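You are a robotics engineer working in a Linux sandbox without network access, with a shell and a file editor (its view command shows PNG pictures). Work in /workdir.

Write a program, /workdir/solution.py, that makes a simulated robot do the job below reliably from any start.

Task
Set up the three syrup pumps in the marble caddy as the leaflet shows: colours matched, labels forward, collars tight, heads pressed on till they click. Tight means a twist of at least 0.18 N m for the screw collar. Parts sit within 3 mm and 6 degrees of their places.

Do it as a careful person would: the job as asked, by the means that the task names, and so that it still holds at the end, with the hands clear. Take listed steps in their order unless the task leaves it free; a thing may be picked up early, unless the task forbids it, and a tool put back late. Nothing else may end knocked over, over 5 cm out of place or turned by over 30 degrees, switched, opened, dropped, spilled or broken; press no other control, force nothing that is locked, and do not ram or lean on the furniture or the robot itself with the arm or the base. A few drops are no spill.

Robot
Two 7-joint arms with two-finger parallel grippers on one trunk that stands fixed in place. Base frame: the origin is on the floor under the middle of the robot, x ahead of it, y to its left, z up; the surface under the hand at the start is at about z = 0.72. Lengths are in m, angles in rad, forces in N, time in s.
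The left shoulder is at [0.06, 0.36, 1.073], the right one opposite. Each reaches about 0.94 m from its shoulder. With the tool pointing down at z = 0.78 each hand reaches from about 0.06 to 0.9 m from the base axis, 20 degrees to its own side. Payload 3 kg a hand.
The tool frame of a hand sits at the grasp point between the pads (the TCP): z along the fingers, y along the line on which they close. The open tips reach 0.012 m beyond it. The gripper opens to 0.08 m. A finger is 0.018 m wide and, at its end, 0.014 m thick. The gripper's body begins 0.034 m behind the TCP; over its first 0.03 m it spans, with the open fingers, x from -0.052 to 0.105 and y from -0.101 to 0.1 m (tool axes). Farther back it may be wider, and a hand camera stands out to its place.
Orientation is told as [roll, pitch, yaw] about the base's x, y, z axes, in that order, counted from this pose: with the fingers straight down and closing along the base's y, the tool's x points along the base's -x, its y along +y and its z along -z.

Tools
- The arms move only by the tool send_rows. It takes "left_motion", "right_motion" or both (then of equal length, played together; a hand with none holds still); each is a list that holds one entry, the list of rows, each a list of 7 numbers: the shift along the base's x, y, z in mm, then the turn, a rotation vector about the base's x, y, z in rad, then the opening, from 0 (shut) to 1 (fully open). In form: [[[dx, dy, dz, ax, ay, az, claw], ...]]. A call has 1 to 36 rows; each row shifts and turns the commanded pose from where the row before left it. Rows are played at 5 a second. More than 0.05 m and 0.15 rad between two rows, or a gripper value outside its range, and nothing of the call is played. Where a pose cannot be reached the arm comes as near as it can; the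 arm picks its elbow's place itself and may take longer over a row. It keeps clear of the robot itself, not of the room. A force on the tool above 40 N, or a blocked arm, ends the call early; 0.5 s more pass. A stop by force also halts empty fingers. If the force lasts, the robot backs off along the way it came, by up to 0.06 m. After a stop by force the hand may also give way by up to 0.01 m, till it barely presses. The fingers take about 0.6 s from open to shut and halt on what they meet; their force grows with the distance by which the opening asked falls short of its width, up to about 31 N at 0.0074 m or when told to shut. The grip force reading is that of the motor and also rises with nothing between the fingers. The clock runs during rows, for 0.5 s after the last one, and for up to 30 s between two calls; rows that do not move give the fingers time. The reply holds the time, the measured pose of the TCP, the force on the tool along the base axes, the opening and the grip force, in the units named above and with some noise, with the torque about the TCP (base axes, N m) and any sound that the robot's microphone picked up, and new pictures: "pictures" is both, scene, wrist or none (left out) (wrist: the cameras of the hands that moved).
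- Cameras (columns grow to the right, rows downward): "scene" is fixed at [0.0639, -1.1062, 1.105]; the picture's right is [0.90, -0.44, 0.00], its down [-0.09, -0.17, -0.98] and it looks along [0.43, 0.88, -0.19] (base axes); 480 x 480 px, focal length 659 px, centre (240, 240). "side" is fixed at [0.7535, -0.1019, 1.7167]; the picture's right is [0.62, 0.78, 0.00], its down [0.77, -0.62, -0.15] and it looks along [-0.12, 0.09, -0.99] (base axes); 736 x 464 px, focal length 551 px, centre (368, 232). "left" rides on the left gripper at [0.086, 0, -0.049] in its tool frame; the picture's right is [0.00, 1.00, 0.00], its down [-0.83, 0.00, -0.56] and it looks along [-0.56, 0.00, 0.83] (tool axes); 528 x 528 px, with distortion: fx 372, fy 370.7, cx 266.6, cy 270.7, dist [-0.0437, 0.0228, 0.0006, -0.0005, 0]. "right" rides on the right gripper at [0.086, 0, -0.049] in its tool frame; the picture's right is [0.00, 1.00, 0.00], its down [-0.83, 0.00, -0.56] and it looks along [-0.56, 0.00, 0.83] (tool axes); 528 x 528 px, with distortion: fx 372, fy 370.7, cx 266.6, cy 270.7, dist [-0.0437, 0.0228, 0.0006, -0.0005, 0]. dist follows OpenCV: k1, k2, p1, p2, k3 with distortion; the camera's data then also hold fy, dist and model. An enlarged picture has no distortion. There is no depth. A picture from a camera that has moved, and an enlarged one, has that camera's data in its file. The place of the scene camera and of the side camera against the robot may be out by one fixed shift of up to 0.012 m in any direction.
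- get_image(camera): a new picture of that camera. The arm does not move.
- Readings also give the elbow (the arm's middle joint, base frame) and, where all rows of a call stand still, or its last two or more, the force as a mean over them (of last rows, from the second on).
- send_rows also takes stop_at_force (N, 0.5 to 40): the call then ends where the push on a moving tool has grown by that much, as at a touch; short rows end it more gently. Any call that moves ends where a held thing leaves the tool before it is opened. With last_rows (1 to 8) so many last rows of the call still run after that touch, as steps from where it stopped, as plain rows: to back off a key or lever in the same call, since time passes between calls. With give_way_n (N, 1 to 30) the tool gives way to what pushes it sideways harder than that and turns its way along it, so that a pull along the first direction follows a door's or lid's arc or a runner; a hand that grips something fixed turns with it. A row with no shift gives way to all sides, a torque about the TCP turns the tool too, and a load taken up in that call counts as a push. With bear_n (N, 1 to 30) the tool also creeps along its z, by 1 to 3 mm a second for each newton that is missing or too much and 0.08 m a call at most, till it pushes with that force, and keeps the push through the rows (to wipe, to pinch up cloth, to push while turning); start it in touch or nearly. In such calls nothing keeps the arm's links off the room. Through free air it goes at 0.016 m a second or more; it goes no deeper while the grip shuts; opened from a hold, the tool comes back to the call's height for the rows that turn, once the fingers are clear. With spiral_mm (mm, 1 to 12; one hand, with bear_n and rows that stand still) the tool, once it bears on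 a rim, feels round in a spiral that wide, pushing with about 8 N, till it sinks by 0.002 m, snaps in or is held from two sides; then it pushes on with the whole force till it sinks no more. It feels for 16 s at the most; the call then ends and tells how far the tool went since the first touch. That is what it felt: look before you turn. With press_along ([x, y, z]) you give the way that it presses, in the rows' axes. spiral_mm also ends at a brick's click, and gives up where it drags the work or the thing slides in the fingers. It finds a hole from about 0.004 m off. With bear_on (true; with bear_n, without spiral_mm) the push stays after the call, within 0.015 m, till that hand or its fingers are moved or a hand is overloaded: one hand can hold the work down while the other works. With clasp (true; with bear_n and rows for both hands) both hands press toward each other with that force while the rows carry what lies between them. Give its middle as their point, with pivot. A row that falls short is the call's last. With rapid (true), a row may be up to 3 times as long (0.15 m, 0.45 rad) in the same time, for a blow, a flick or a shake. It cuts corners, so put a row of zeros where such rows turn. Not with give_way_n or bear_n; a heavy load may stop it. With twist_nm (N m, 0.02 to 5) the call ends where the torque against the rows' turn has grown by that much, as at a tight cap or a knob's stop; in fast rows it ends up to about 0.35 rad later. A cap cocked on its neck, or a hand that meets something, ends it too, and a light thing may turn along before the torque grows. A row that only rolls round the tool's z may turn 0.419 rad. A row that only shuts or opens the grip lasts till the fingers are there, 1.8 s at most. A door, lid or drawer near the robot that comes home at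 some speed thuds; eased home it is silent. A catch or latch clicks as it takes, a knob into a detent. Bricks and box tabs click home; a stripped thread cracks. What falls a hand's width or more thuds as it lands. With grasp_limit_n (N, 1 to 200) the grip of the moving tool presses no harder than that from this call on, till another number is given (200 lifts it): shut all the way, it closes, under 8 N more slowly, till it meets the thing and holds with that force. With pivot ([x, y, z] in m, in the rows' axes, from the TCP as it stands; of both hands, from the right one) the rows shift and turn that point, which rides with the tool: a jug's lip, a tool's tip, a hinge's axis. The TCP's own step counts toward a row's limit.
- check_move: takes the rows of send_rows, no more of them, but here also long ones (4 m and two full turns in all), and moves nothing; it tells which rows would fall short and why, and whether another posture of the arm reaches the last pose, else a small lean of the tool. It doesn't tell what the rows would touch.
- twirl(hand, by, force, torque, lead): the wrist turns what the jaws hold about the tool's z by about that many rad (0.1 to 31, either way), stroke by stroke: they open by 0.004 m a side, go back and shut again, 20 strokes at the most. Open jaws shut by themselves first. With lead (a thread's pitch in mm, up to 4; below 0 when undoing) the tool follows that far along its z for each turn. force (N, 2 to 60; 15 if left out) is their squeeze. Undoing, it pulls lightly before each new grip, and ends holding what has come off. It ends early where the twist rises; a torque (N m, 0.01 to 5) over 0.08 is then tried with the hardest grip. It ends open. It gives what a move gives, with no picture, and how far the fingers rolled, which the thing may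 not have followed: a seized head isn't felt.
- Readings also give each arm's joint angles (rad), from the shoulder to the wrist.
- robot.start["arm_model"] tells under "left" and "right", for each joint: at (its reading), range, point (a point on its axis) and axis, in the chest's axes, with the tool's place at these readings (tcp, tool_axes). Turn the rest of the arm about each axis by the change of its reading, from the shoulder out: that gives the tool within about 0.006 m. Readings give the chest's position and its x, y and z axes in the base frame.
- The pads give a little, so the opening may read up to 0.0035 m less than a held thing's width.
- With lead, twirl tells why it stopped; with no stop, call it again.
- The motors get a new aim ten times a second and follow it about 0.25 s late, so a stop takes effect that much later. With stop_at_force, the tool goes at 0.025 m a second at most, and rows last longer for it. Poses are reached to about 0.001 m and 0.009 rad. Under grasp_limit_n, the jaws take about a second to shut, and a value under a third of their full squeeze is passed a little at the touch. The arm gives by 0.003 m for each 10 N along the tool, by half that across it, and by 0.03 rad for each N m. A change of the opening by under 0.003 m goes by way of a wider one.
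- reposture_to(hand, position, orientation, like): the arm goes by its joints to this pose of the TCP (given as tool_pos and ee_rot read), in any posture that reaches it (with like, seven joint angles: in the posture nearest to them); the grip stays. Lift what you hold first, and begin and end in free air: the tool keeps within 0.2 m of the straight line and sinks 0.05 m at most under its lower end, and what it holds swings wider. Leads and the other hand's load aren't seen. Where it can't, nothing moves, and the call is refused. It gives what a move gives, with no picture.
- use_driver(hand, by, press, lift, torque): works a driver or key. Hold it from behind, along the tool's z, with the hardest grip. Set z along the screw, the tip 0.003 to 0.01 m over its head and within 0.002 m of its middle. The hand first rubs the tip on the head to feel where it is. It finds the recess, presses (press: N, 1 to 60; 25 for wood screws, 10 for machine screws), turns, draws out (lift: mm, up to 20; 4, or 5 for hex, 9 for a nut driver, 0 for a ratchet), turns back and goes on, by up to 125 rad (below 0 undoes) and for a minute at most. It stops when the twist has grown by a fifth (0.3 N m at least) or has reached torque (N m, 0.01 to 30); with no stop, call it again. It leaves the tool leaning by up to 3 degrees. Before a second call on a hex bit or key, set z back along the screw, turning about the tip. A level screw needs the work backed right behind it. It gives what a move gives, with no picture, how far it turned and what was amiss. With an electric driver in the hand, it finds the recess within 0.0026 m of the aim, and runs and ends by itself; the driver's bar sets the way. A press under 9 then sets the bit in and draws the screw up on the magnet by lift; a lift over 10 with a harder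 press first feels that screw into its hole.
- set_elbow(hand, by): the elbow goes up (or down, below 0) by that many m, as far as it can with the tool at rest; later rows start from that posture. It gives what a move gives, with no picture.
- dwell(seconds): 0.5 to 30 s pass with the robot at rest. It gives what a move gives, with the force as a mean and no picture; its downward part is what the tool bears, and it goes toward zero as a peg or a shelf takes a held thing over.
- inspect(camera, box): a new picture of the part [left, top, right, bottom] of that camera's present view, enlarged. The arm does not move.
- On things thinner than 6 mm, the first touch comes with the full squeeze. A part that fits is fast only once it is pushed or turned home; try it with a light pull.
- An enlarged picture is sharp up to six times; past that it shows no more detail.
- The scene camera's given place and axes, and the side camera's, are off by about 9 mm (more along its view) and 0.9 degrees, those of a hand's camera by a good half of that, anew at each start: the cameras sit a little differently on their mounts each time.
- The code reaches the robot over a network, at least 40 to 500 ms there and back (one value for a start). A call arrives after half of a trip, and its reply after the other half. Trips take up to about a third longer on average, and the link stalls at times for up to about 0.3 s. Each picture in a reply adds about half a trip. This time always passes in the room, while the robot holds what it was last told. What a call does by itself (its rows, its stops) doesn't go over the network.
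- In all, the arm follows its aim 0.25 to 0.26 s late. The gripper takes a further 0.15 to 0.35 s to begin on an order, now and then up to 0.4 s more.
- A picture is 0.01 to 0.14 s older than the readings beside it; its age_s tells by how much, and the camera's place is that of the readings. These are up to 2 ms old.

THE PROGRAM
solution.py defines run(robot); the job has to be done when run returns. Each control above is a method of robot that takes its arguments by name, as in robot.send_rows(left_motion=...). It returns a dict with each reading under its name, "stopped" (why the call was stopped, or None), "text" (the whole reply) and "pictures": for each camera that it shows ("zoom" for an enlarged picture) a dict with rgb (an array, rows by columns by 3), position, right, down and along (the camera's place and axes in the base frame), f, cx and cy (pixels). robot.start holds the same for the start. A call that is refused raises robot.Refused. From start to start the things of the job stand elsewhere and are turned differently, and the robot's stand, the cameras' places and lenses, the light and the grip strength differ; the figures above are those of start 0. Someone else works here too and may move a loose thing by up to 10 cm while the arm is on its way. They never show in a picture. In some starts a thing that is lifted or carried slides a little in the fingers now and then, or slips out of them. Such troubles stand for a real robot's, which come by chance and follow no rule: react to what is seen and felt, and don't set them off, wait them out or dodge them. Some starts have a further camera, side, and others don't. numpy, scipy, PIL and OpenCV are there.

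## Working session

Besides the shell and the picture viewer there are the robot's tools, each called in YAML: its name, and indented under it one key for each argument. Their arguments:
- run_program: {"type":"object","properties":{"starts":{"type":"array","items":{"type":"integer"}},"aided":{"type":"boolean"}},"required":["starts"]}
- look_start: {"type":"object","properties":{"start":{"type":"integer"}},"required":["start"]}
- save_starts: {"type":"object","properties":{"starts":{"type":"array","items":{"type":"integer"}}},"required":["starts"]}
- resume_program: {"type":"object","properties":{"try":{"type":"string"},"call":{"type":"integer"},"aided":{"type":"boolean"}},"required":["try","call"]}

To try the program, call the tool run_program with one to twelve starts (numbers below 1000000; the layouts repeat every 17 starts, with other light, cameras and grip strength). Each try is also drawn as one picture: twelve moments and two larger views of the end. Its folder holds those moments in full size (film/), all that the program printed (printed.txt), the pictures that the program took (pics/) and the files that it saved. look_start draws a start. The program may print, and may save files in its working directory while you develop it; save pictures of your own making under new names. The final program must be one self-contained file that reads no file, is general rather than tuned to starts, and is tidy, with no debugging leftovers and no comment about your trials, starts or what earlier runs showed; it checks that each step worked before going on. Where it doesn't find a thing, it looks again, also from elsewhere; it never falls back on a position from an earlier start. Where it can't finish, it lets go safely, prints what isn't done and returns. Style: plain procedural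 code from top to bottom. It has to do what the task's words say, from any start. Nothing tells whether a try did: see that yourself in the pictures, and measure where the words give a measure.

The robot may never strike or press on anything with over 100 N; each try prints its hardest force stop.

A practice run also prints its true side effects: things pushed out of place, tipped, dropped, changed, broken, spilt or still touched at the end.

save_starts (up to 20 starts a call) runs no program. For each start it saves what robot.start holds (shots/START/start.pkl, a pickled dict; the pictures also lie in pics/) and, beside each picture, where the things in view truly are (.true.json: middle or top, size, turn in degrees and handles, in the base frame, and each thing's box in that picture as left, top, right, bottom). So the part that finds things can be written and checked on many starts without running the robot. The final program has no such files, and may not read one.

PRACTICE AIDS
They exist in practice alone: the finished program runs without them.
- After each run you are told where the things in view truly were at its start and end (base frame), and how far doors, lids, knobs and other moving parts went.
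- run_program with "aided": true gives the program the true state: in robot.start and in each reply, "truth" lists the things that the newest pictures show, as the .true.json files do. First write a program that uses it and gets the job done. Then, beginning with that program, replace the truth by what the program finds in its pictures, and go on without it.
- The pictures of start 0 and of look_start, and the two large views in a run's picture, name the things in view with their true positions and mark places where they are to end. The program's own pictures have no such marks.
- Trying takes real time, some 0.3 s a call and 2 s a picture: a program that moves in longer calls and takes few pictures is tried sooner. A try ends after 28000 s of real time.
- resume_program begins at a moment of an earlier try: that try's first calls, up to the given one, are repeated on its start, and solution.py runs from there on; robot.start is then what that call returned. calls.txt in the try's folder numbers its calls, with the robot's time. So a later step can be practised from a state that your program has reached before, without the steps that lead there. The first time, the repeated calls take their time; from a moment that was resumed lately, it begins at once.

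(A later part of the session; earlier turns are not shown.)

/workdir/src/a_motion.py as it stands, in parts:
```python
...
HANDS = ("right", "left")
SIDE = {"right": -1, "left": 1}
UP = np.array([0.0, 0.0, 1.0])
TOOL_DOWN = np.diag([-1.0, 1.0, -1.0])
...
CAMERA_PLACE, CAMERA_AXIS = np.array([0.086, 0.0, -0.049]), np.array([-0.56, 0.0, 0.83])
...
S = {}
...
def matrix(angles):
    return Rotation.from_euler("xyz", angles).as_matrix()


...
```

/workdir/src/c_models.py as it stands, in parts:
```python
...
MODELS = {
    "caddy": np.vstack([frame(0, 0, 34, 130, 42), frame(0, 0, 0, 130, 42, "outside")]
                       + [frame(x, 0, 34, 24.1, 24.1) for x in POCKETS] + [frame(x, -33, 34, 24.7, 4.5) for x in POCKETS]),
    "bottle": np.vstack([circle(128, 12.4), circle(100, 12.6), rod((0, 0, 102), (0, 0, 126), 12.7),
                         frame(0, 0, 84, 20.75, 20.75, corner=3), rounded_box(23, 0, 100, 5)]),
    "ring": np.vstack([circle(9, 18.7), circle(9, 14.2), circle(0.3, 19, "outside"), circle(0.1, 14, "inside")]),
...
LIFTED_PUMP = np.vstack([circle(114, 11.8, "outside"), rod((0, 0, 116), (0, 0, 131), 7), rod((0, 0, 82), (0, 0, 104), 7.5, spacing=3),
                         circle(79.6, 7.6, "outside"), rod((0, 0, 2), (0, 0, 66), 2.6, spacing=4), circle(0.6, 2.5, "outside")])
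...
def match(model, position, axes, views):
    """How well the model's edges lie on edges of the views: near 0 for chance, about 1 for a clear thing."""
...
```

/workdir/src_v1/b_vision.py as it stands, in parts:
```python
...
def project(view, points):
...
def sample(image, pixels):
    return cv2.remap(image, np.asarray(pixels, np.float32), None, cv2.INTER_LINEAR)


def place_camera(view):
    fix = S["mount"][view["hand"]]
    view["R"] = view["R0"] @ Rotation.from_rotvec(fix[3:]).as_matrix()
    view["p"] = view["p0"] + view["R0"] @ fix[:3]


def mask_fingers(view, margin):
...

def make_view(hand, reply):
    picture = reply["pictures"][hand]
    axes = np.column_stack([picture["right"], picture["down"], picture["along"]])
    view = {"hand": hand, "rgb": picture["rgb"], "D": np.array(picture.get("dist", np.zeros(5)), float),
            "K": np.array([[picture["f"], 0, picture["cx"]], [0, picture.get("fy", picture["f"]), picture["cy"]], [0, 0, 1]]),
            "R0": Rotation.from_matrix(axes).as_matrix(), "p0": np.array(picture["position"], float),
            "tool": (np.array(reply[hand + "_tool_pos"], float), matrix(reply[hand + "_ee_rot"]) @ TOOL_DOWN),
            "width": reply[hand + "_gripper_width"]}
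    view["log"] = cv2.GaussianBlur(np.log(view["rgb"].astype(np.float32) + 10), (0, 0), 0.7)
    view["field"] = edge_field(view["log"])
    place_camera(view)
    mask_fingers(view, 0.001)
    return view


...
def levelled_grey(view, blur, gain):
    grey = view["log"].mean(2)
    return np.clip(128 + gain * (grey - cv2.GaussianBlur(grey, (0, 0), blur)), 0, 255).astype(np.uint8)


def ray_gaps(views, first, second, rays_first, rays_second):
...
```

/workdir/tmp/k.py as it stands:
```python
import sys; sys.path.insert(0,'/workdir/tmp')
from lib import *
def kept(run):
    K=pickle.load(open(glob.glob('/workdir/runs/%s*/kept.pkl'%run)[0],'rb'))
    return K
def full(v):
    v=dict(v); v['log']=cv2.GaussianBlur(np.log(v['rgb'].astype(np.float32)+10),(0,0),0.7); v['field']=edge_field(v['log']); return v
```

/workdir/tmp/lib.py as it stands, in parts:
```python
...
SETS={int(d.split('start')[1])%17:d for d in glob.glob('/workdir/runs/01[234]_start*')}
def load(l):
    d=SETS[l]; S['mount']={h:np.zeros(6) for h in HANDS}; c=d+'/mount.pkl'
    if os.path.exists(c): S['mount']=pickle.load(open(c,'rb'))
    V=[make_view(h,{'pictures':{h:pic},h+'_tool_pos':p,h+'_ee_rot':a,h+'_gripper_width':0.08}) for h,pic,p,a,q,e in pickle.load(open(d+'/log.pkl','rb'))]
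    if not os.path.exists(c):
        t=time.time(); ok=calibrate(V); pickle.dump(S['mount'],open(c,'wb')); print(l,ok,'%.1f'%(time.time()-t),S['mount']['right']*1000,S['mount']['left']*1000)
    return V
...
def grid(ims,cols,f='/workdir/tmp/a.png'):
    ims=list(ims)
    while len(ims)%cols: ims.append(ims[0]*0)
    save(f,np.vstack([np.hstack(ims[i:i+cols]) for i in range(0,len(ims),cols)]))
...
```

View /workdir/start0/pics/000_side.png

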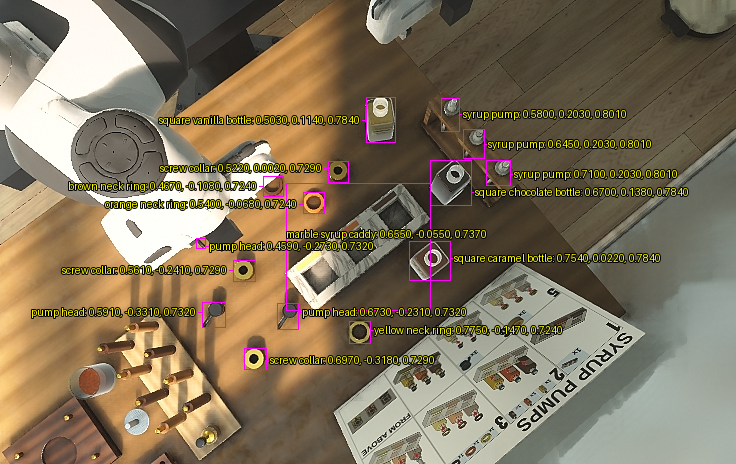

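```bash
cd /workdir/tmp && export OMP_NUM_THREADS=1 OPENBLAS_NUM_THREADS=1 && cat > t24.py <<'EOF'
from k import *
# rectify mean edge fields of the fingers on to the finger's inner face plane (y=+-40) and front face (x=+9)
out={}
for l in range(17):
    V=load(l)
    for h in HANDS:
        vs=[v for v in V if v['hand']==h]
        f=np.mean([v['field'] for v in vs],0); a=np.median([v['rgb'] for v in vs],0).astype(np.uint8)
        v=vs[0]; p,ax=v['tool']
        # camera in the tool frame
        cam={'K':v['K'],'D':v['D'],'R':ax.T@v['R'],'p':ax.T@(v['p']-p),'R0':ax.T@v['R0'],'p0':ax.T@(v['p0']-p),'field':f.astype(np.float32),'rgb':a}
        out[l,h]=cam
        print(l,h,cam['p0']*1000,np.std([ (w['tool'][1].T@(w['p0']-w['tool'][0])) for w in vs],0)*1000,S['mount'][h]*1000)
pickle.dump(out,open('fingers.pkl','wb'))
EOF
python t24.py
```

```text
0 right [ 85.93   0.27 -48.14] [0.31 0.35 0.19] [ 3.15 -5.23 -3.34 -0.07  1.57 -4.02]
0 left [ 85.87  -0.12 -49.84] [0.3  0.28 0.17] [-0.87 -1.34 -3.81 -1.26  5.14 -3.7 ]
1 right [ 86.18  -0.19 -48.51] [0.41 0.31 0.25] [ 1.93  2.54  3.18  8.53 -4.44 -1.24]
1 left [ 86.     0.07 -49.84] [0.41 0.35 0.19] [ 3.85 -1.83  1.9   0.52 -1.91 -1.16]
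2 right [ 84.91   0.4  -48.03] [0.5  0.51 0.25] [ 0.61  5.26  3.11  4.32 -3.87 10.46]
2 left [ 84.64  -0.52 -46.12] [0.43 0.49 0.18] [  5.46   2.61 -15.62  -0.79   5.02   6.29]
3 right [ 86.12  -0.29 -47.97] [0.49 0.35 0.25] [ 0.59  3.3   6.76  1.75 -1.88  0.56]
3 left [ 85.56   0.32 -49.73] [0.44 0.38 0.19] [ 2.14  3.22  1.3  -6.9   1.75 -3.  ]
4 right [ 85.36   0.34 -48.64] [0.28 0.45 0.2 ] [ 1.69 -0.71 -2.99  5.   -1.01 -5.11]
4 left [ 86.43  -0.25 -49.51] [0.37 0.39 0.17] [-1.74  4.52 -2.12 -6.95 -4.92 11.69]
5 right [ 85.73  -0.48 -48.48] [0.4  0.39 0.22] [-1.87  1.47 -0.77  4.31 10.16  4.39]
5 left [ 86.05   0.44 -49.85] [0.31 0.44 0.17] [2.22 3.37 1.32 3.32 3.16 4.33]
6 right [ 85.02   0.54 -48.43] [0.48 0.51 0.26] [  0.69  -2.   -10.4    6.67  12.24   1.4 ]
6 left [ 85.98  -0.26 -48.01] [0.42 0.36 0.28] [  1.02   4.98 -13.29   0.48  10.87  -9.02]
7 right [ 86.11  -0.78 -48.06] [0.52 0.57 0.25] [-0.8   4.87  5.46 -4.38  6.5  -5.5 ]
7 left [ 86.52   0.52 -50.06] [0.41 0.46 0.18] [-3.83 -1.72 -4.72 -3.52  2.13 -5.99]
8 right [ 85.88   0.79 -48.31] [0.4  0.6  0.18] [ 0.41  2.7  -5.94 -7.12 -1.15 -0.87]
8 left [ 86.4   -0.9  -49.87] [0.45 0.61 0.15] [ 1.26  3.53 10.37 -2.25  3.3  -0.59]
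9 right [ 85.83   0.6  -48.22] [0.48 0.43 0.16] [  3.98  -0.56   6.82   7.71   1.37 -10.  ]
9 left [ 86.12  -0.45 -50.03] [0.37 0.44 0.18] [-3.21 -0.32 11.68 -1.65  9.13  7.52]
10 right [ 86.44   0.18 -47.86] [0.69 0.43 0.22] [ 3.66  4.09 -4.54  1.16 -6.1   5.1 ]
10 left [ 85.81  -0.08 -50.06] [0.6  0.44 0.26] [-0.31  0.8   9.75  1.17  0.04 -6.27]
11 right [ 85.09   0.07 -48.63] [0.43 0.41 0.21] [ 5.46 -0.58  4.81 -1.32 -6.66 -2.87]
11 left [ 86.48   0.13 -49.34] [0.33 0.34 0.22] [-3.69 -2.23  0.44  0.4   5.31  2.9 ]
12 right [ 85.82   0.15 -48.4 ] [0.24 0.46 0.15] [ 1.08 -1.41 -3.21 -7.39 -3.81  6.89]
12 left [ 86.48  -0.5  -49.34] [0.33 0.41 0.15] [-5.43  4.69 -8.03  0.14  3.59 -4.37]
13 right [ 85.21  -0.58 -48.27] [0.52 0.48 0.22] [ -0.34   5.3    6.39  -9.39   6.07 -10.58]
13 left [ 86.7    0.62 -49.44] [0.42 0.44 0.27] [-4.32 -3.08 -7.94 -1.87 -0.01 -8.93]
14 right [ 85.87  -0.68 -48.31] [0.34 0.48 0.2 ] [ -0.21   4.22 -10.57   5.43   7.38  11.36]
14 left [ 86.27   0.52 -49.86] [0.31 0.29 0.19] [-2.63 -1.16  8.09  2.68  0.83  4.18]
15 right [ 85.84   0.9  -48.09] [0.45 0.57 0.19] [ -1.27   2.38 -11.94  -5.7    6.65  -8.87]
15 left [ 86.17  -0.66 -50.03] [0.46 0.5  0.17] [ -1.3   -1.98   4.97   4.04  -0.15 -11.06]
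16 right [ 85.72   0.51 -48.04] [0.5  0.55 0.16] [ 0.34 -2.5   4.58 -3.05  1.28 -3.17]
16 left [ 86.71  -0.58 -50.03] [0.45 0.49 0.2 ] [ 2.5  -1.57 -3.51 -3.11 -0.08  8.34]
```

```bash
cd /workdir/tmp && export OMP_NUM_THREADS=1 OPENBLAS_NUM_THREADS=1 && cat > t25.py <<'EOF'
from k import *
for l in (0,8):
    d=SETS[l]
    L=pickle.load(open(d+'/log.pkl','rb'))
    for h,pic,p,a,q,e in L[::2]:
        ax=matrix(a)@TOOL_DOWN; R0=np.column_stack([pic['right'],pic['down'],pic['along']])
        dd=(np.array(pic['position'])-p-ax@CAMERA_PLACE)*1000
        Rn=np.column_stack([[0,1,0],[-0.829,0,-0.559],[-0.559,0,0.829]])
        print(l,h,np.array(p),np.array(a),'base',dd,'tool',ax.T@dd,'rot',Rotation.from_matrix(ax.T@R0@Rn.T).as_rotvec()*1000)
print(pic.keys(), pic['position'], pic['right'],p,a)
EOF
python t25.py; cat ../start0/pics/000_right.json
```

```text
0 right [ 0.46 -0.3   1.08] [0.  0.4 0. ] base [-0.27  0.27 -0.82] tool [-0.07  0.27  0.86] rot [-0.29 -4.72  1.1 ]
0 right [ 0.46 -0.09  1.08] [-0.   0.4 -0. ] base [-0.15  0.53 -0.78] tool [-0.17  0.53  0.78] rot [ 0.41 -3.87  1.42]
0 right [ 0.62 -0.08  1.08] [-0.   0.2  0. ] base [-0.41  0.6  -0.58] tool [0.29 0.6  0.65] rot [ 0.55 -4.01  1.25]
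0 right [ 0.67 -0.3   1.08] [ 0.    0.25 -0.  ] base [-0.16  0.16 -0.71] tool [-0.02  0.16  0.73] rot [-0.52 -4.31  0.68]
0 right [ 0.6  -0.16  1.05] [ 0.    0.15 -1.3 ] base [-0.4   0.27 -0.66] tool [ 0.26 -0.31  0.7 ] rot [-1.29 -4.35  0.32]
0 right [ 0.61 -0.12  0.99] [ 0.   -0.15  0.4 ] base [-0.08  0.44 -0.58] tool [-0.01  0.44  0.59] rot [-1.13 -3.99  0.89]
0 right [ 0.58 -0.26  1.07] [-0.    0.19  1.6 ] base [-0.24  0.61 -0.36] tool [-0.68  0.22  0.23] rot [ 1.32 -3.42 -0.21]
0 right [ 0.73 -0.27  1.07] [0.  0.3 1.6] base [-0.52  0.41 -0.46] tool [-0.54  0.51  0.32] rot [-1.13 -2.76  0.7 ]
0 right [ 0.76 -0.07  1.07] [ 0.    0.46 -2.98] base [-0.    0.29 -0.76] tool [-0.29 -0.29  0.71] rot [-0.26 -5.12  0.63]
0 right [ 0.79 -0.26  1.07] [0.   0.45 3.1 ] base [-0.03  0.26 -0.46] tool [-0.24 -0.26  0.4 ] rot [-0.2  -3.74  0.37]
0 left [0.46 0.28 1.08] [-0.   0.4  0. ] base [ 0.45 -0.12  0.72] tool [-0.13 -0.12 -0.84] rot [-0.29 -2.45  0.62]
0 left [0.46 0.06 1.08] [ 0.   0.4 -0. ] base [ 0.35 -0.28  0.72] tool [-0.04 -0.28 -0.8 ] rot [ 0.3  -3.87  0.82]
0 left [0.62 0.04 1.08] [-0.01  0.2  -0.  ] base [ 0.14 -0.17  0.62] tool [-0.02 -0.17 -0.63] rot [ 0.89 -3.16  2.09]
0 left [0.67 0.28 1.08] [0.   0.26 0.01] base [ 0.12 -0.25  0.65] tool [ 0.05 -0.25 -0.66] rot [ 0.24 -5.03  1.27]
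0 left [0.63 0.16 1.05] [0.   0.15 1.29] base [ 0.31 -0.24  0.64] tool [ 0.24 -0.36 -0.61] rot [-0.44 -3.87  2.46]
0 left [0.59 0.09 0.99] [ 0.   -0.14 -0.4 ] base [ 0.1  -0.39  0.64] tool [-0.34 -0.32 -0.6 ] rot [ 0.78 -3.65  0.79]
0 left [0.54 0.26 1.07] [ 0.01  0.2  -1.6 ] base [-0.05 -0.67  0.69] tool [-0.51 -0.03 -0.82] rot [-0.72 -4.77  0.38]
0 left [0.71 0.27 1.07] [ 0.   0.3 -1.6] base [ 0.23 -0.31  0.44] tool [-0.16  0.24 -0.51] rot [ 0.66 -4.01  0.22]
0 left [0.76 0.1  1.07] [-0.    0.45  2.99] base [ 0.19 -0.29  0.38] tool [ 0.38  0.26 -0.25] rot [-1.42 -3.5   0.46]
0 left [0.79 0.29 1.07] [ 0.01  0.45 -3.1 ] base [ 0.42 -0.29  0.76] tool [ 0.69  0.31 -0.51] rot [ 0.39 -3.27  0.34]
8 right [ 0.46 -0.31  1.08] [ 0.    0.4  -0.01] base [-0.15  0.79 -0.68] tool [-0.12  0.79  0.69] rot [-1.48 -2.86  0.49]
8 right [ 0.46 -0.09  1.08] [-0.01  0.39  0.  ] base [ 0.2   0.96 -0.96] tool [-0.55  0.96  0.8 ] rot [-1.77 -2.54  0.89]
8 right [ 0.62 -0.07  1.08] [0.  0.2 0. ] base [-0.05  0.45 -0.93] tool [-0.14  0.44  0.92] rot [-0.5  -3.96  2.23]
8 right [ 0.67 -0.3   1.08] [0.   0.26 0.  ] base [-0.04  0.54 -1.01] tool [-0.22  0.53  0.99] rot [-1.43 -4.52  1.49]
8 right [ 0.61 -0.16  1.05] [-0.    0.15 -1.3 ] base [ 0.02  0.85 -1.  ] tool [0.65 0.25 1.11] rot [-0.54 -3.03  1.28]
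8 right [ 0.61 -0.11  0.99] [ 0.01 -0.15  0.4 ] base [ 0.17  0.86 -0.77] tool [-0.37  0.72  0.83] rot [ 0.04 -4.36  1.77]
8 right [ 0.58 -0.26  1.07] [-0.   0.2  1.6] base [ 0.18  0.72 -1.03] tool [-0.9  -0.2   0.87] rot [-0.33 -5.56  1.68]
8 right [ 0.73 -0.27  1.07] [-0.01  0.29  1.6 ] base [-0.01  0.61 -1.09] tool [-0.9  -0.    0.86] rot [-0.17 -4.95  1.63]
8 right [ 0.76 -0.07  1.07] [ 0.01  0.45 -2.98] base [ 0.13  0.9  -0.84] tool [-0.12 -0.88  0.87] rot [-0.65 -3.06  1.95]
8 right [ 0.79 -0.27  1.07] [-0.    0.45  3.1 ] base [-0.18  0.36 -0.93] tool [-0.58 -0.35  0.75] rot [-0.12 -3.51  1.51]
8 left [0.46 0.28 1.08] [0.  0.4 0. ] base [-0.03 -0.9   0.96] tool [ 0.4  -0.9  -0.87] rot [-1.29 -4.69  1.42]
8 left [0.46 0.06 1.08] [0.  0.4 0. ] base [-0.07 -0.6   0.98] tool [ 0.45 -0.6  -0.87] rot [-0.78 -3.4   1.35]
8 left [0.62 0.04 1.08] [-0.   0.2 -0. ] base [-0.21 -0.64  0.79] tool [ 0.37 -0.65 -0.73] rot [-1.64 -4.51  1.42]
8 left [0.67 0.28 1.08] [0.   0.25 0.  ] base [ 0.2  -0.69  0.83] tool [ 0.02 -0.69 -0.86] rot [-0.91 -3.68  1.89]
8 left [0.63 0.16 1.05] [0.   0.15 1.29] base [ 0.08 -0.53  1.01] tool [ 0.63 -0.22 -0.93] rot [-1.04 -4.41  1.83]
8 left [0.59 0.09 0.99] [-0.   -0.15 -0.39] base [ 0.11 -0.53  1.13] tool [-0.47 -0.45 -1.07] rot [-0.12 -3.22  2.19]
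8 left [0.54 0.26 1.07] [ 0.    0.19 -1.61] base [ 0.11 -0.5   0.94] tool [-0.3   0.13 -1.02] rot [-0.09 -2.68  0.54]
8 left [0.7  0.27 1.07] [-0.    0.29 -1.6 ] base [ 0.07 -1.11  1.01] tool [-0.77  0.1  -1.29] rot [ 0.07 -3.05  1.23]
8 left [0.76 0.1  1.07] [0.   0.44 2.98] base [-0.21 -0.69  1.07] tool [ 0.37  0.72 -1.  ] rot [ 0.42 -3.34  1.61]
8 left [0.79 0.29 1.07] [ 0.01  0.45 -3.1 ] base [-0.17 -0.6   1.12] tool [ 0.31  0.6  -1.09] rot [ 0.26 -3.84  1.47]
dict_keys(['position', 'right', 'down', 'along', 'f', 'cx', 'cy', 'fy', 'dist', 'model', 'age_s', 'rgb']) [0.84 0.3  1.15] [ 0.04 -1.    0.01] [0.7882, 0.2945, 1.0702] [0.007, 0.451, -3.096]
{"position": [0.4563, -0.1883, 1.071], "right": [-0.0002, 1.0, -0.0002], "down": [0.8267, 0.0003, 0.5627], "along": [0.5627, -0.0001, -0.8267], "f": 372.0, "cx": 266.6, "cy": 270.7, "fy": 370.7, "dist": [-0.0437, 0.0228, 0.0006, -0.0005, 0], "model": "radial", "age_s": 0.025}
```

```bash
cd /workdir/tmp && export OMP_NUM_THREADS=1 OPENBLAS_NUM_THREADS=1 && cat > t25.py <<'EOF'
from k import *
for l in range(17):
    d=SETS[l]
    L=pickle.load(open(d+'/log.pkl','rb'))
    s=''
    for H in HANDS:
        A=[];b=[];rot=[]
        for h,pic,p,a,q,e in L:
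            if h!=H: continue
            ax=matrix(a)@TOOL_DOWN
            R0=np.column_stack([pic['right'],pic['down'],pic['along']])
            Rn=np.column_stack([[0,1,0],[-0.829,0,-0.559],[-0.559,0,0.829]])
            rot.append(Rotation.from_matrix(ax.T@R0@Rn.T).as_rotvec()*1000)
            A.append(np.c_[np.eye(3),ax]); b.append((np.array(pic['position'])-p)*1000)
        A=np.vstack(A); b=np.concatenate(b)
        x=np.linalg.lstsq(A,b,rcond=None)[0]
        s+='  %s bias %s place %s res %.2f rot %s'%(H[0],x[:3],x[3:],np.std(A@x-b),np.mean(rot,0).round(1))
    print(l,s)
EOF
python t25.py
```

```text
0   r bias [-0.26  0.37 -0.51] place [ 85.97   0.05 -48.84] res 0.14 rot [-0.2 -3.9  0.9]  l bias [ 0.23 -0.3   0.38] place [ 86.05  -0.02 -49.22] res 0.14 rot [-0.  -3.9  1. ]
1   r bias [-0.44 -0.23 -0.44] place [ 85.93  -0.04 -48.83] res 0.16 rot [-0.6 -3.7  0.5]  l bias [0.34 0.33 0.94] place [ 85.91  -0.05 -48.67] res 0.15 rot [-0.6 -3.8  1. ]
2   r bias [ 0.59  0.51 -0.73] place [ 85.94   0.03 -48.75] res 0.16 rot [ 0.9 -4.2 -0.4]  l bias [-0.42 -0.53  1.06] place [ 83.72   0.07 -45.57] res 0.14 rot [ 0.7 -4.8 -0.4]
3   r bias [-0.54 -0.2  -0.71] place [ 86.04   0.   -48.99] res 0.15 rot [-0.3 -3.7  0.1]  l bias [0.48 0.17 0.85] place [ 85.99  -0.01 -48.89] res 0.17 rot [-0.4 -3.5  0.4]
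4   r bias [ 0.2   0.48 -0.69] place [ 85.9   -0.   -48.99] res 0.17 rot [-0.1 -3.  -0.8]  l bias [-0.22 -0.47  0.73] place [ 86.05   0.03 -48.96] res 0.16 rot [ 0.3 -3.1 -0.7]
5   r bias [-0.12 -0.49 -0.8 ] place [ 86.07  -0.   -49.07] res 0.18 rot [-0.  -3.7 -0.4]  l bias [0.16 0.49 0.67] place [ 86.02  -0.05 -49.02] res 0.15 rot [-0.1 -4.  -0.4]
6   r bias [ 0.67  0.42 -1.09] place [ 86.05  -0.02 -49.09] res 0.14 rot [ 0.2 -3.9 -0.1]  l bias [-0.52 -0.34  1.25] place [ 85.06   0.03 -47.37] res 0.14 rot [ 0.  -4.6 -0.2]
7   r bias [-0.28 -0.71 -0.88] place [ 86.    -0.06 -48.89] res 0.16 rot [ 0.  -3.6 -0.4]  l bias [0.15 0.59 0.76] place [ 86.17   0.01 -49.2 ] res 0.14 rot [ 0.3 -3.5 -0.8]
8   r bias [ 0.02  0.74 -0.68] place [ 85.92  -0.02 -48.76] res 0.15 rot [-0.8 -3.8  1.6]  l bias [-0.   -0.74  0.9 ] place [ 85.98   0.05 -49.1 ] res 0.16 rot [-0.5 -3.8  1.7]
9   r bias [-0.26  0.57 -0.58] place [ 85.96   0.   -48.81] res 0.16 rot [-0. -4.  1.]  l bias [ 0.27 -0.48  0.71] place [ 86.04   0.   -49.05] res 0.12 rot [-0.4 -4.   1.1]
10   r bias [-0.74  0.21 -1.02] place [ 85.98   0.03 -49.05] res 0.16 rot [-0.2 -3.4  1.5]  l bias [ 0.71 -0.16  0.84] place [ 86.05   0.03 -49.06] res 0.14 rot [ 0.3 -3.9  1.1]
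11   r bias [ 0.66  0.   -1.01] place [ 86.11  -0.05 -49.3 ] res 0.14 rot [-0.3 -4.1  0.4]  l bias [-0.51 -0.02  0.65] place [ 85.96   0.03 -49.01] res 0.15 rot [-0.4 -3.7  0.4]
12   r bias [ 0.12  0.49 -0.69] place [ 86.07  -0.04 -48.99] res 0.16 rot [ 0.3 -4.   1.3]  l bias [-0.13 -0.51  0.63] place [ 86.     0.06 -48.97] res 0.13 rot [-0.1 -4.4  1.5]
13   r bias [ 0.51 -0.52 -0.7 ] place [ 85.89   0.   -48.67] res 0.18 rot [-0.6 -3.9  1. ]  l bias [-0.57  0.38  0.96] place [ 85.96   0.05 -49.04] res 0.16 rot [-0.3 -3.8  1. ]
14   r bias [-0.09 -0.58 -0.43] place [ 85.96   0.05 -48.77] res 0.16 rot [ 0.1 -4.2 -0.3]  l bias [0.04 0.4  0.65] place [ 86.02   0.06 -49.11] res 0.14 rot [-0.2 -3.6 -0.1]
15   r bias [-0.11  0.71 -1.09] place [ 86.07   0.03 -49.12] res 0.16 rot [-0.1 -3.9 -0. ]  l bias [ 0.17 -0.61  1.  ] place [ 86.07  -0.05 -48.93] res 0.15 rot [-0.2 -3.9  0.4]
16   r bias [ 0.31  0.71 -0.97] place [ 86.08  -0.   -49.02] res 0.16 rot [-0.2 -4.3  0.8]  l bias [-0.26 -0.62  1.52] place [ 85.88  -0.07 -48.48] res 0.13 rot [-0.3 -4.2  0.4]
```

```bash
cd /workdir/tmp && export OMP_NUM_THREADS=1 OPENBLAS_NUM_THREADS=1 && cat > t26.py <<'EOF'
from k import *
def get_matches(views):
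    features, matches = [], []
    finder = cv2.SIFT_create(1500, contrastThreshold=0.015, enable_precise_upscale=True)
    for view in views:
        mask_fingers(view, 0.012)
        keys, looks = finder.detectAndCompute(levelled_grey(view, 25, 120), view["mask"])
        small = np.array([key.size < 12 for key in keys])
        flat = cv2.undistortPoints(np.array([key.pt for key in keys])[small, None], view["K"], view["D"])[:, 0]
        rays = np.c_[flat, np.ones(len(flat))]
        features.append((rays / np.linalg.norm(rays, axis=1)[:, None], np.sqrt(looks / looks.sum(1)[:, None])[small]))
    for i, (rays, looks) in enumerate(features):
        for j, (other_rays, other_looks) in enumerate(features[:i]):
            if np.linalg.norm(views[i]["p"] - views[j]["p"]) > 0.05:
                likeness = looks @ other_looks.T
                best, top = likeness.argmax(1), np.partition(likeness, -2, axis=1)[:, -2:]
                good = (1 - top[:, 1] < 0.64 * (1 - top[:, 0])) & (likeness.argmax(0)[best] == np.arange(len(best)))
                matches.append(np.c_[np.tile([i, j], (good.sum(), 1)), rays[good], other_rays[best[good]]])
    return np.vstack(matches)
for l in map(int,sys.argv[1:]):
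    V=load(l); c=SETS[l]+'/matches.pkl'
    if not os.path.exists(c): pickle.dump(get_matches(V),open(c,'wb'))
    M=pickle.load(open(c,'rb'))
    def gaps(fix, chosen):
        S["mount"] = {"right": fix[:6], "left": fix[6:12]}
        for view in V:
            place_camera(view); view['p']=view['p']+fix[12:]*SIDE[view['hand']]
        return ray_gaps(V, chosen[:, 0].astype(int), chosen[:, 1].astype(int), chosen[:, 2:5], chosen[:, 5:])
    f0=np.r_[S['mount']['right'],S['mount']['left'],0,0,0]
    gap,ok,_=gaps(f0,M); kept=M[ok&(abs(gap)<1.5)]
    r=least_squares(lambda t: np.r_[gaps(t,kept)[0],t/np.r_[np.tile([0.02]*3+[0.04]*3,2),.02,.02,.02]],f0,loss='cauchy',f_scale=0.3,x_scale=0.01)
    bias=np.mean([(v['p0']-v['tool'][0]-v['tool'][1]@CAMERA_PLACE)*SIDE[v['hand']] for v in V],0)
    print(l,len(kept),'shift',r.x[12:]*1000,'bias',bias*1000,'dmount',(r.x-f0)[:12]*1000, np.median(abs(gaps(f0,kept)[0])).round(3),np.median(abs(gaps(r.x,kept)[0])).round(3),flush=True)
EOF
(python t26.py 0 1 2 3 4 5 6 7 8 > o1.txt &  python t26.py 9 10 11 12 13 14 15 16 > o2.txt; wait); cat o1.txt o2.txt
```

```text
0 16385 shift [-0.19  0.36 -0.56] bias [ 0.24 -0.35  0.63] dmount [-0.18 -0.83  0.68 -0.91  0.55 -0.36 -0.1   0.24 -0.71  0.02  0.1  -0.29] 0.213 0.182
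1 13092 shift [-0.39 -0.31 -0.5 ] bias [0.39 0.27 0.61] dmount [-0.1  -0.26  0.75 -0.11  0.17 -0.68 -0.21  0.32 -0.84 -0.14  0.5  -1.4 ] 0.246 0.205
2 16421 shift [ 0.39  0.5  -1.06] bias [-0.19 -0.62 -0.9 ] dmount [-0.12 -0.69  1.02 -0.25  0.48  1.42  0.1   0.02 -0.4  -0.11 -0.27  0.66] 0.236 0.188
3 16242 shift [-0.5  -0.04 -0.55] bias [0.51 0.19 0.73] dmount [-0.19 -0.1   0.57  0.27  0.43 -0.78 -0.05  0.37 -1.41 -0.18  0.17 -1.18] 0.192 0.152
4 17290 shift [ 0.22  0.5  -0.76] bias [-0.23 -0.48  0.71] dmount [ 0.05 -0.62  0.49 -0.74  0.04  0.31 -0.09  0.21 -0.98  0.01 -0.03  0.92] 0.218 0.173
5 14009 shift [-0.2  -0.55 -0.56] bias [0.14 0.49 0.71] dmount [ 0.01 -0.15  0.51 -0.06 -0.12  0.15  0.05  0.62 -0.6   0.23  0.13 -1.51] 0.239 0.203
6 18491 shift [ 0.62  0.44 -0.98] bias [-0.46 -0.41  0.23] dmount [ 0.12 -0.55  0.48 -0.52 -0.21  0.74  0.16  0.06 -0.95 -0.04 -0.46  2.78] 0.222 0.168
7 16336 shift [-0.27 -0.6  -0.53] bias [0.19 0.67 0.99] dmount [ 0.07 -0.04  0.34  0.05 -0.23  0.07  0.01  0.76 -0.87  0.28  0.19 -1.55] 0.225 0.179
8 17869 shift [ 0.13  0.74 -0.72] bias [-0.01 -0.74  0.96] dmount [ 0.11 -0.66  0.4  -0.83 -0.07 -0.05 -0.1   0.24 -1.06  0.02  0.03  0.66] 0.221 0.171
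9 16894 shift [-0.31  0.55 -0.58] bias [ 0.25 -0.53  0.77] dmount [ 0.   -0.57  0.44 -0.44  0.15 -0.33 -0.1   0.6  -0.9   0.2   0.12 -0.56] 0.221 0.176
10 11437 shift [-0.64  0.16 -1.19] bias [ 0.72 -0.19  0.94] dmount [-0.23 -0.19  0.57  0.23  0.59 -0.21  0.02  1.23 -2.56  0.13  0.03 -0.72] 0.216 0.177
11 16111 shift [ 0.56 -0.03 -0.51] bias [-0.57 -0.    0.68] dmount [ 0.17 -0.08  0.08 -0.2  -0.46  0.53  0.04  0.   -0.19 -0.01 -0.16  1.31] 0.206 0.173
12 17789 shift [ 0.08  0.56 -0.61] bias [-0.11 -0.48  0.65] dmount [ 0.06 -0.67  0.55 -0.58  0.08 -0.19 -0.05  0.02 -0.61 -0.13 -0.05  0.71] 0.225 0.184
13 15447 shift [ 0.46 -0.37 -0.65] bias [-0.54  0.45  1.01] dmount [-0.04 -0.24  0.51 -0.57  0.02  1.61  0.11  0.44 -0.3   0.34 -0.08  0.6 ] 0.212 0.17
14 16831 shift [ 0.   -0.44 -0.76] bias [0.06 0.49 0.71] dmount [-0.02 -0.19  0.57 -0.24 -0.    0.32  0.13  0.72 -0.88  0.31 -0.06 -0.36] 0.207 0.178
15 12784 shift [-0.11  0.7  -0.94] bias [ 0.14 -0.67  0.95] dmount [-0.21 -0.58  0.5  -0.53  0.62 -0.54 -0.08  0.42 -1.43 -0.12  0.    0.35] 0.242 0.181
16 17390 shift [ 0.39  0.65 -1.19] bias [-0.26 -0.67  0.96] dmount [-0.03 -0.45  0.44 -0.51  0.16  0.14  0.11  0.45 -2.05  0.06 -0.33  1.93] 0.225 0.187
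```

```bash
cd /workdir/tmp && export OMP_NUM_THREADS=1 OPENBLAS_NUM_THREADS=1 && cat > t27.py <<'EOF'
from k import *
Rn=Rotation.from_matrix(np.column_stack([[0,1,0],[-0.8267,0,-0.5627],[-0.5627,0,0.8267]])).as_matrix()
for l in map(int,sys.argv[1:]):
    V=load(l); M=pickle.load(open(SETS[l]+'/matches.pkl','rb'))
    for v in V: v['pg'],v['Rg']=v['p0'],v['R0']
    B={}
    for h in HANDS:
        vs=[v for v in V if v['hand']==h]
        x=np.linalg.lstsq(np.vstack([np.c_[np.eye(3),v['tool'][1]] for v in vs]),np.concatenate([v['pg']-v['tool'][0] for v in vs]),rcond=None)[0]; B[h]=x
    def gaps(fix, chosen):
        S["mount"] = {"right": fix[:6], "left": fix[6:12]}
        for view in V: place_camera(view)
        return ray_gaps(V, chosen[:, 0].astype(int), chosen[:, 1].astype(int), chosen[:, 2:5], chosen[:, 5:])
    f0=np.r_[S['mount']['right'],S['mount']['left']]
    gap,ok,_=gaps(f0,M); kept=M[ok&(abs(gap)<1.5)][::2]
    s=''
    for name_ in 'gABCD':
        for v in V:
            p,ax=v['tool']; pa=v['pg']-B[v['hand']][:3]; pb=p+ax@B[v['hand']][3:]
            v['p0']={'g':v['pg'],'A':pa,'B':pb,'C':pb,'D':(pa+pb)/2}[name_]; v['R0']=ax@Rn if name_=='C' else v['Rg']
        r=least_squares(lambda t: np.r_[gaps(t,kept)[0],t/np.tile([0.02]*3+[0.04]*3,2)],f0,loss='cauchy',f_scale=0.3,x_scale=0.01)
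        s+=' %s %.3f'%(name_,np.median(abs(gaps(r.x,kept)[0])))
    print(l,s,flush=True)
EOF
(python t27.py 0 1 2 3  > o1.txt &  python t27.py 9 10 11 12 > o2.txt; wait); cat o1.txt o2.txt
```

```text
0  g 0.210 A 0.183 B 0.178 C 0.219 D 0.175
1  g 0.246 A 0.209 B 0.212 C 0.256 D 0.203
2  g 0.237 A 0.192 B 0.207 C 0.206 D 0.194
3  g 0.189 A 0.155 B 0.167 C 0.204 D 0.152
9  g 0.222 A 0.176 B 0.168 C 0.203 D 0.166
10  g 0.214 A 0.179 B 0.174 C 0.218 D 0.170
11  g 0.204 A 0.177 B 0.180 C 0.230 D 0.174
12  g 0.226 A 0.184 B 0.185 C 0.240 D 0.178
```

```bash
cd /workdir && python - <<'EOF'
import re
p='src/b_vision.py'; s=open(p).read()
old=s[s.index('def make_view'):s.index('    view["log"] = ')]
new='''def make_view(hand, reply):
    picture = reply["pictures"][hand]
    axes = np.column_stack([picture["right"], picture["down"], picture["along"]])
    point, tool_axes = np.array(reply[hand + "_tool_pos"], float), matrix(reply[hand + "_ee_rot"]) @ TOOL_DOWN
    view = {"hand": hand, "rgb": picture["rgb"], "D": np.array(picture.get("dist", np.zeros(5)), float),
            "K": np.array([[picture["f"], 0, picture["cx"]], [0, picture.get("fy", picture["f"]), picture["cy"]], [0, 0, 1]]),
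            "R0": Rotation.from_matrix(axes).as_matrix(), "p0": point + tool_axes @ CAMERA_PLACE,
            "tool": (point, tool_axes), "width": reply[hand + "_gripper_width"]}
'''
s=s.replace(old,new); open(p,'w').write(s)
EOF
cd tmp; export OMP_NUM_THREADS=1 OPENBLAS_NUM_THREADS=1; for d in ../runs/01[234]_start*; do [ -f $d/mount.pkl ] && mv $d/mount.pkl $d/mount_old.pkl; done
cat > t28.py <<'EOF'
from k import *
for l in map(int,sys.argv[1:]):
    S['table']=0.72; load(l)
EOF
(python t28.py 0 1 2 3 4 5 6 7 8 > o1.txt &  python t28.py 9 10 11 12 13 14 15 16 > o2.txt; wait); cat o1.txt o2.txt; python t24.py > /dev/null
```

```text
0 None 18.8 [ 3.   -6.16 -2.52 -1.03  2.1  -4.81] [-0.99 -1.26 -4.43 -1.46  5.28 -4.43]
1 None 17.5 [ 1.8   2.13  4.38  8.6  -4.43 -2.  ] [ 3.61 -1.43  0.98  0.59 -1.37 -2.57]
2 None 19.6 [ 0.59  4.31  4.17  3.51 -3.49 12.54] [  5.77   2.3  -11.6   -1.34   4.48   7.29]
3 None 19.0 [ 0.57  3.17  7.32  1.95 -1.81 -0.23] [ 2.07  3.86 -0.24 -6.86  1.97 -4.7 ]
4 None 20.8 [ 2.01 -1.44 -2.19  4.04 -1.61 -5.11] [-1.65  4.39 -2.78 -7.12 -5.1  12.34]
5 None 15.8 [-1.55  1.24 -0.02  4.56  9.27  4.76] [2.03 3.79 0.85 3.48 3.53 2.69]
6 None 20.6 [ 0.79 -2.64 -9.82  5.98 12.04  2.35] [  1.25   5.01 -12.62   0.42  10.41  -6.35]
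7 None 16.6 [-0.75  4.75  6.08 -4.04  6.17 -5.41] [-3.88 -0.78 -6.03 -3.17  2.39 -7.62]
8 None 16.4 [ 0.61  1.85 -5.18 -8.1  -1.56 -1.24] [ 1.25  3.97  9.1  -2.19  3.34 -0.38]
9 None 19.0 [  4.06  -1.25   7.43   7.28   1.4  -10.35] [-3.39  0.37 10.74 -1.33  9.34  7.18]
10 None 15.0 [ 3.59  3.82 -4.13  1.18 -5.76  4.65] [-0.08  1.76  7.65  1.23 -0.11 -7.03]
11 None 18.2 [ 5.84 -0.72  4.76 -1.4  -7.74 -2.26] [-3.57 -2.04 -0.09  0.48  5.06  4.35]
12 None 23.5 [ 1.31 -1.98 -2.85 -7.91 -4.03  6.89] [-5.33  4.8  -8.79 -0.1   3.38 -3.46]
13 None 18.2 [ -0.24   5.05   7.4  -10.07   5.73  -9.35] [-4.19 -2.24 -8.49 -1.26 -0.06 -8.47]
14 None 20.6 [-0.21  3.78 -9.78  4.96  7.5  11.74] [-2.3  -0.5   7.46  3.03  0.62  3.74]
15 None 15.3 [ -1.62   1.73 -11.5   -6.45   7.72  -9.39] [ -1.4   -1.41   3.22   4.12  -0.18 -10.72]
16 None 18.2 [ 0.2  -3.02  4.84 -3.8   1.72 -3.54] [ 2.56 -1.05 -5.42 -2.97 -0.37  9.93]
```

```bash
cd /workdir/tmp; export OMP_NUM_THREADS=1 OPENBLAS_NUM_THREADS=1; cat > t29.py <<'EOF'
from k import *
F=pickle.load(open('fingers.pkl','rb'))
ims=[]
# front plane x=9: axes y (30..70), z (-30..20); inner plane y=40: axes x(-15..15), z
k=12
for side in (-1,1):
    ys=np.arange(30,70,1/k); zs=np.arange(-25,20,1/k); xs=np.arange(-20,20,1/k)
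    Y,Z=np.meshgrid(ys,zs); G1=np.stack([0*Y+9,side*Y,Z],-1)/1000
    X,Z=np.meshgrid(xs,zs); G2=np.stack([X,0*X+side*40,Z],-1)/1000
    for G in (G1,G2):
        m=np.mean([np.linalg.norm(sample(c['field'],project(c,G)),axis=2) for c in F.values()],0)
        im=np.dstack([np.clip(m*160,0,255).astype(np.uint8)]*3)
        im[::5*k,::4]=(255,0,0); im[::4,::5*k]=(255,0,0)
        ims.append(im)
grid(ims,4)
EOF
python t29.py
```

```text
(no output)
```

View /workdir/tmp/a.png

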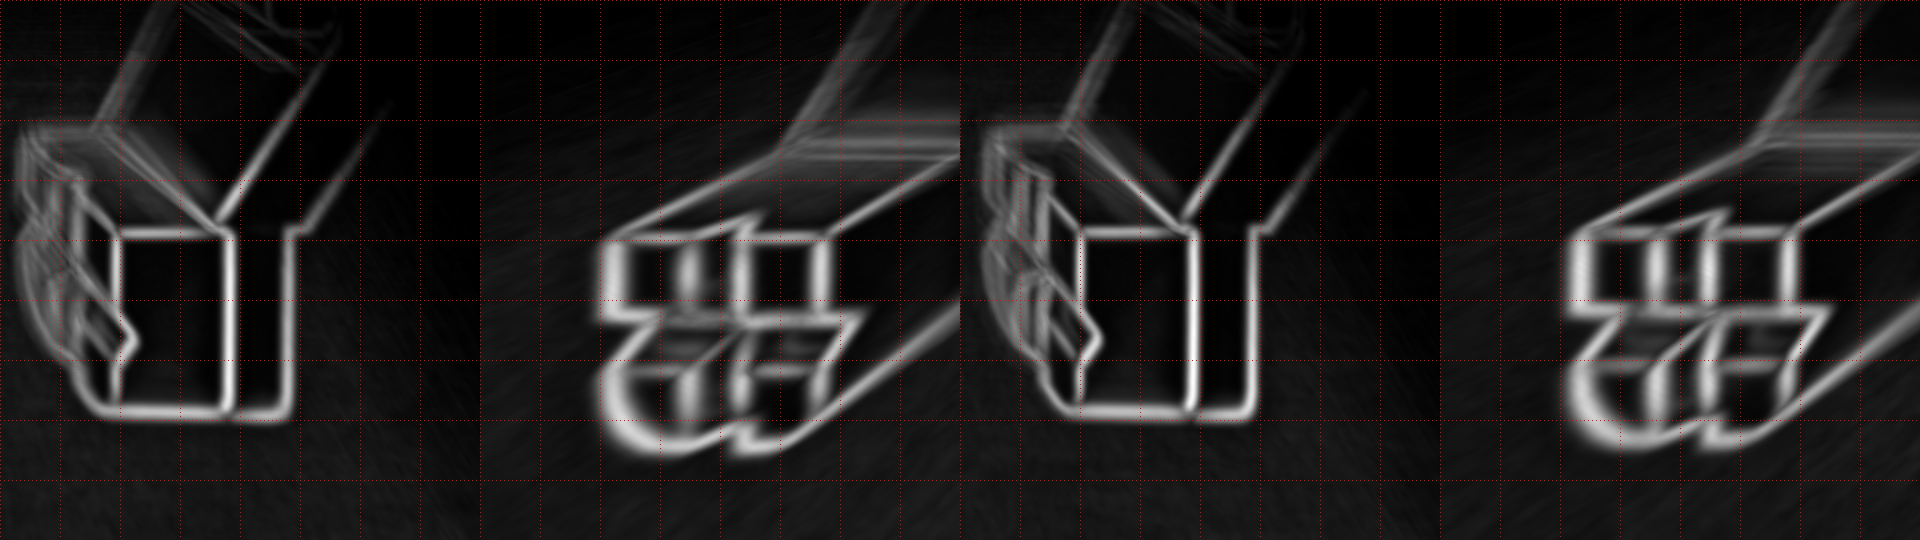

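```bash
cd /workdir/tmp; export OMP_NUM_THREADS=1 OPENBLAS_NUM_THREADS=1; cat > t30.py <<'EOF'
from k import *
F=pickle.load(open('fingers.pkl','rb'))
R=[]
def peak(c,G,off):
    m=np.linalg.norm(sample(c['field'],project(c,G/1000)),axis=2).mean(0); w=np.maximum(m-0.6*m.max(),0); return (w*off).sum()/w.sum()
off=np.arange(-2,2.01,0.05)
for key,c in F.items():
    r=[]
    for side in (-1,1):
        O,Z=np.meshgrid(off,np.arange(-4,8,0.5)); r.append(peak(c,np.stack([0*O+9,side*49.3+O,Z],-1),off))
        O,Y=np.meshgrid(off,np.arange(41,47,0.5)); r.append(peak(c,np.stack([0*O+9,side*Y,9.3+O],-1),off))
    R.append([(r[0]+r[2])/2,(r[2]-r[0])/2,(r[1]+r[3])/2,(r[3]-r[1])/2])
R=np.array(R); print('lateral, scale, z, roll'); print(R.mean(0),R.std(0),abs(R-R.mean(0)).max(0))
EOF
python t30.py
```

```text
lateral, scale, z, roll
[ 0.17 -0.07  0.04 -0.01] [0.19 0.09 0.3  0.06] [0.46 0.25 0.69 0.15]
```

```bash
cd /workdir/tmp; export OMP_NUM_THREADS=1 OPENBLAS_NUM_THREADS=1; cat > t31.py <<'EOF'
from k import *
import re
for run in sys.argv[1:]:
    K=kept(run); first=False; out=[]
    for ln in open(glob.glob('/workdir/runs/%s*/out.txt'%run)[0]):
        if 'transfer' in ln: first=True
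        if ' hold ' in ln and first:
            first=False
            i=int(ln.split('#')[1]); kind,p,R,v=K[i]; v=full(v)
            M=LIFTED_PUMP if kind=='pump' else MODELS[kind]
            sl=np.arange(-2,15,0.5); ax=v['tool'][1]
            sc=np.array([max(match(M,p-UP*s/1000+ax[:,1]*y/1000,R,[v]) for y in (-0.5,0,0.5)) for s in sl])
            b=sc.argmax(); firm=sc[abs(sl)<=1].max(); other=sc[abs(sl-sl[b])>2].max()
            out.append('%s#%d %.1f %.2f/%.2f/%.2f'%(kind[:3],i,sl[b],sc[b],firm,other))
    print(run,' | '.join(out))
EOF
python t31.py 019_start36 019_start37 019_start38 019_start39 019_start40 019_start41 019_start43 018_start0
```

```text
019_start36 bot#2 0.0 0.79/0.79/0.59 | col#6 -0.5 1.22/1.22/0.42 | bot#10 0.0 0.85/0.85/0.65 | bot#17 0.0 0.99/0.99/0.66 | bot#24 0.0 0.94/0.94/0.69 | rin#34 0.0 1.32/1.32/0.47 | rin#41 2.5 0.87/0.33/0.39 | rin#48 3.5 1.14/0.30/0.41 | pum#55 0.0 0.87/0.87/0.61 | pum#62 0.0 1.04/1.04/0.81 | pum#69 0.0 1.08/1.08/0.82 | col#76 1.0 1.13/1.13/0.31
019_start37 bot#2 0.0 0.93/0.93/0.62 | bot#6 0.0 0.63/0.63/0.32 | bot#17 0.0 0.70/0.70/0.53 | bot#40 0.0 0.73/0.73/0.51 | bot#47 0.0 0.65/0.65/0.32 | bot#70 0.0 0.67/0.67/0.28
019_start38 bot#2 -0.5 0.87/0.87/0.64 | hea#7 0.0 1.18/1.18/0.36 | bot#11 0.0 0.88/0.88/0.71 | bot#18 0.0 0.81/0.81/0.62 | bot#25 -0.5 0.84/0.84/0.64 | rin#32 0.0 1.23/1.23/0.44 | rin#39 0.0 1.11/1.11/0.42 | rin#46 0.0 1.26/1.26/0.44 | pum#53 0.0 0.96/0.96/0.69 | pum#76 0.0 0.96/0.96/0.73
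019_start39 col#2 0.0 1.18/1.18/0.42 | bot#9 0.5 0.73/0.73/0.51 | bot#16 0.0 0.72/0.72/0.50 | bot#27 1.0 0.78/0.78/0.66 | rin#34 0.0 1.24/1.24/0.39 | rin#41 0.0 1.12/1.12/0.35 | rin#48 0.0 1.16/1.16/0.37 | pum#55 0.0 0.92/0.92/0.75 | pum#62 8.5 0.87/0.55/0.65
019_start40 col#2 0.0 1.29/1.29/0.34 | hea#6 0.0 1.21/1.21/0.31 | bot#10 0.0 0.97/0.97/0.70 | bot#17 -0.5 0.79/0.79/0.42 | bot#36 0.0 0.65/0.65/0.59 | rin#43 0.0 1.25/1.25/0.44 | rin#50 0.0 1.06/1.06/0.41 | rin#57 0.0 0.96/0.96/0.34 | pum#64 0.0 0.93/0.93/0.63 | pum#71 0.0 1.10/1.10/0.82 | pum#78 0.0 0.87/0.87/0.65 | col#85 0.0 1.24/1.24/0.29 | col#94 0.0 1.06/1.06/0.37 | col#103 0.0 1.14/1.14/0.46
019_start41 col#2 0.0 1.31/1.31/0.33 | rin#6 0.0 1.15/1.15/0.63 | hea#10 0.0 0.82/0.82/0.38 | bot#14 0.5 0.71/0.71/0.46 | bot#21 0.5 0.60/0.60/0.42 | bot#30 0.0 0.75/0.75/0.53 | rin#37 0.0 1.17/1.17/0.41 | rin#44 0.0 0.96/0.96/0.32 | rin#51 0.0 1.08/1.08/0.36 | pum#58 0.0 1.04/1.04/0.80 | pum#65 0.0 1.07/1.07/0.87 | pum#72 0.0 1.14/1.14/0.83 | col#79 0.0 1.22/1.22/0.30 | col#92 0.0 1.23/1.23/0.28
019_start43 bot#2 0.5 0.67/0.67/0.39 | bot#6 0.0 0.80/0.80/0.45 | rin#10 0.0 1.02/1.02/0.62 | bot#14 0.0 0.64/0.64/0.29 | bot#33 0.0 0.59/0.59/0.38 | bot#44 0.5 0.58/0.58/0.37 | rin#63 0.0 1.14/1.14/0.42 | rin#70 0.0 1.18/1.18/0.47 | rin#77 0.0 0.81/0.81/0.28 | pum#84 0.0 1.15/1.15/0.82 | pum#91 0.0 1.23/1.23/0.94 | pum#98 0.0 1.14/1.14/0.84 | col#105 0.0 1.22/1.22/0.25 | col#114 0.0 1.20/1.20/0.24
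018_start0 bot#2 -0.5 0.81/0.81/0.60 | bot#9 0.0 0.90/0.90/0.60 | bot#18 0.0 0.84/0.84/0.57 | rin#25 0.0 1.09/1.09/0.35 | rin#32 0.5 1.17/1.17/0.48 | rin#39 0.0 1.21/1.21/0.41 | pum#46 0.5 1.10/1.10/0.83 | pum#53 0.5 1.00/1.00/0.75 | pum#60 0.5 0.98/0.98/0.77 | col#67 0.0 1.29/1.29/0.30 | col#77 0.0 1.28/1.28/0.28 | col#87 0.0 1.31/1.31/0.29 | col#96 0.0 1.35/1.35/0.33 | col#105 0.0 1.19/1.19/0.34 | hea#114 0.0 0.99/0.99/0.32 | hea#121 0.0 1.17/1.17/0.30 | hea#128 0.0 0.83/0.83/0.35
```

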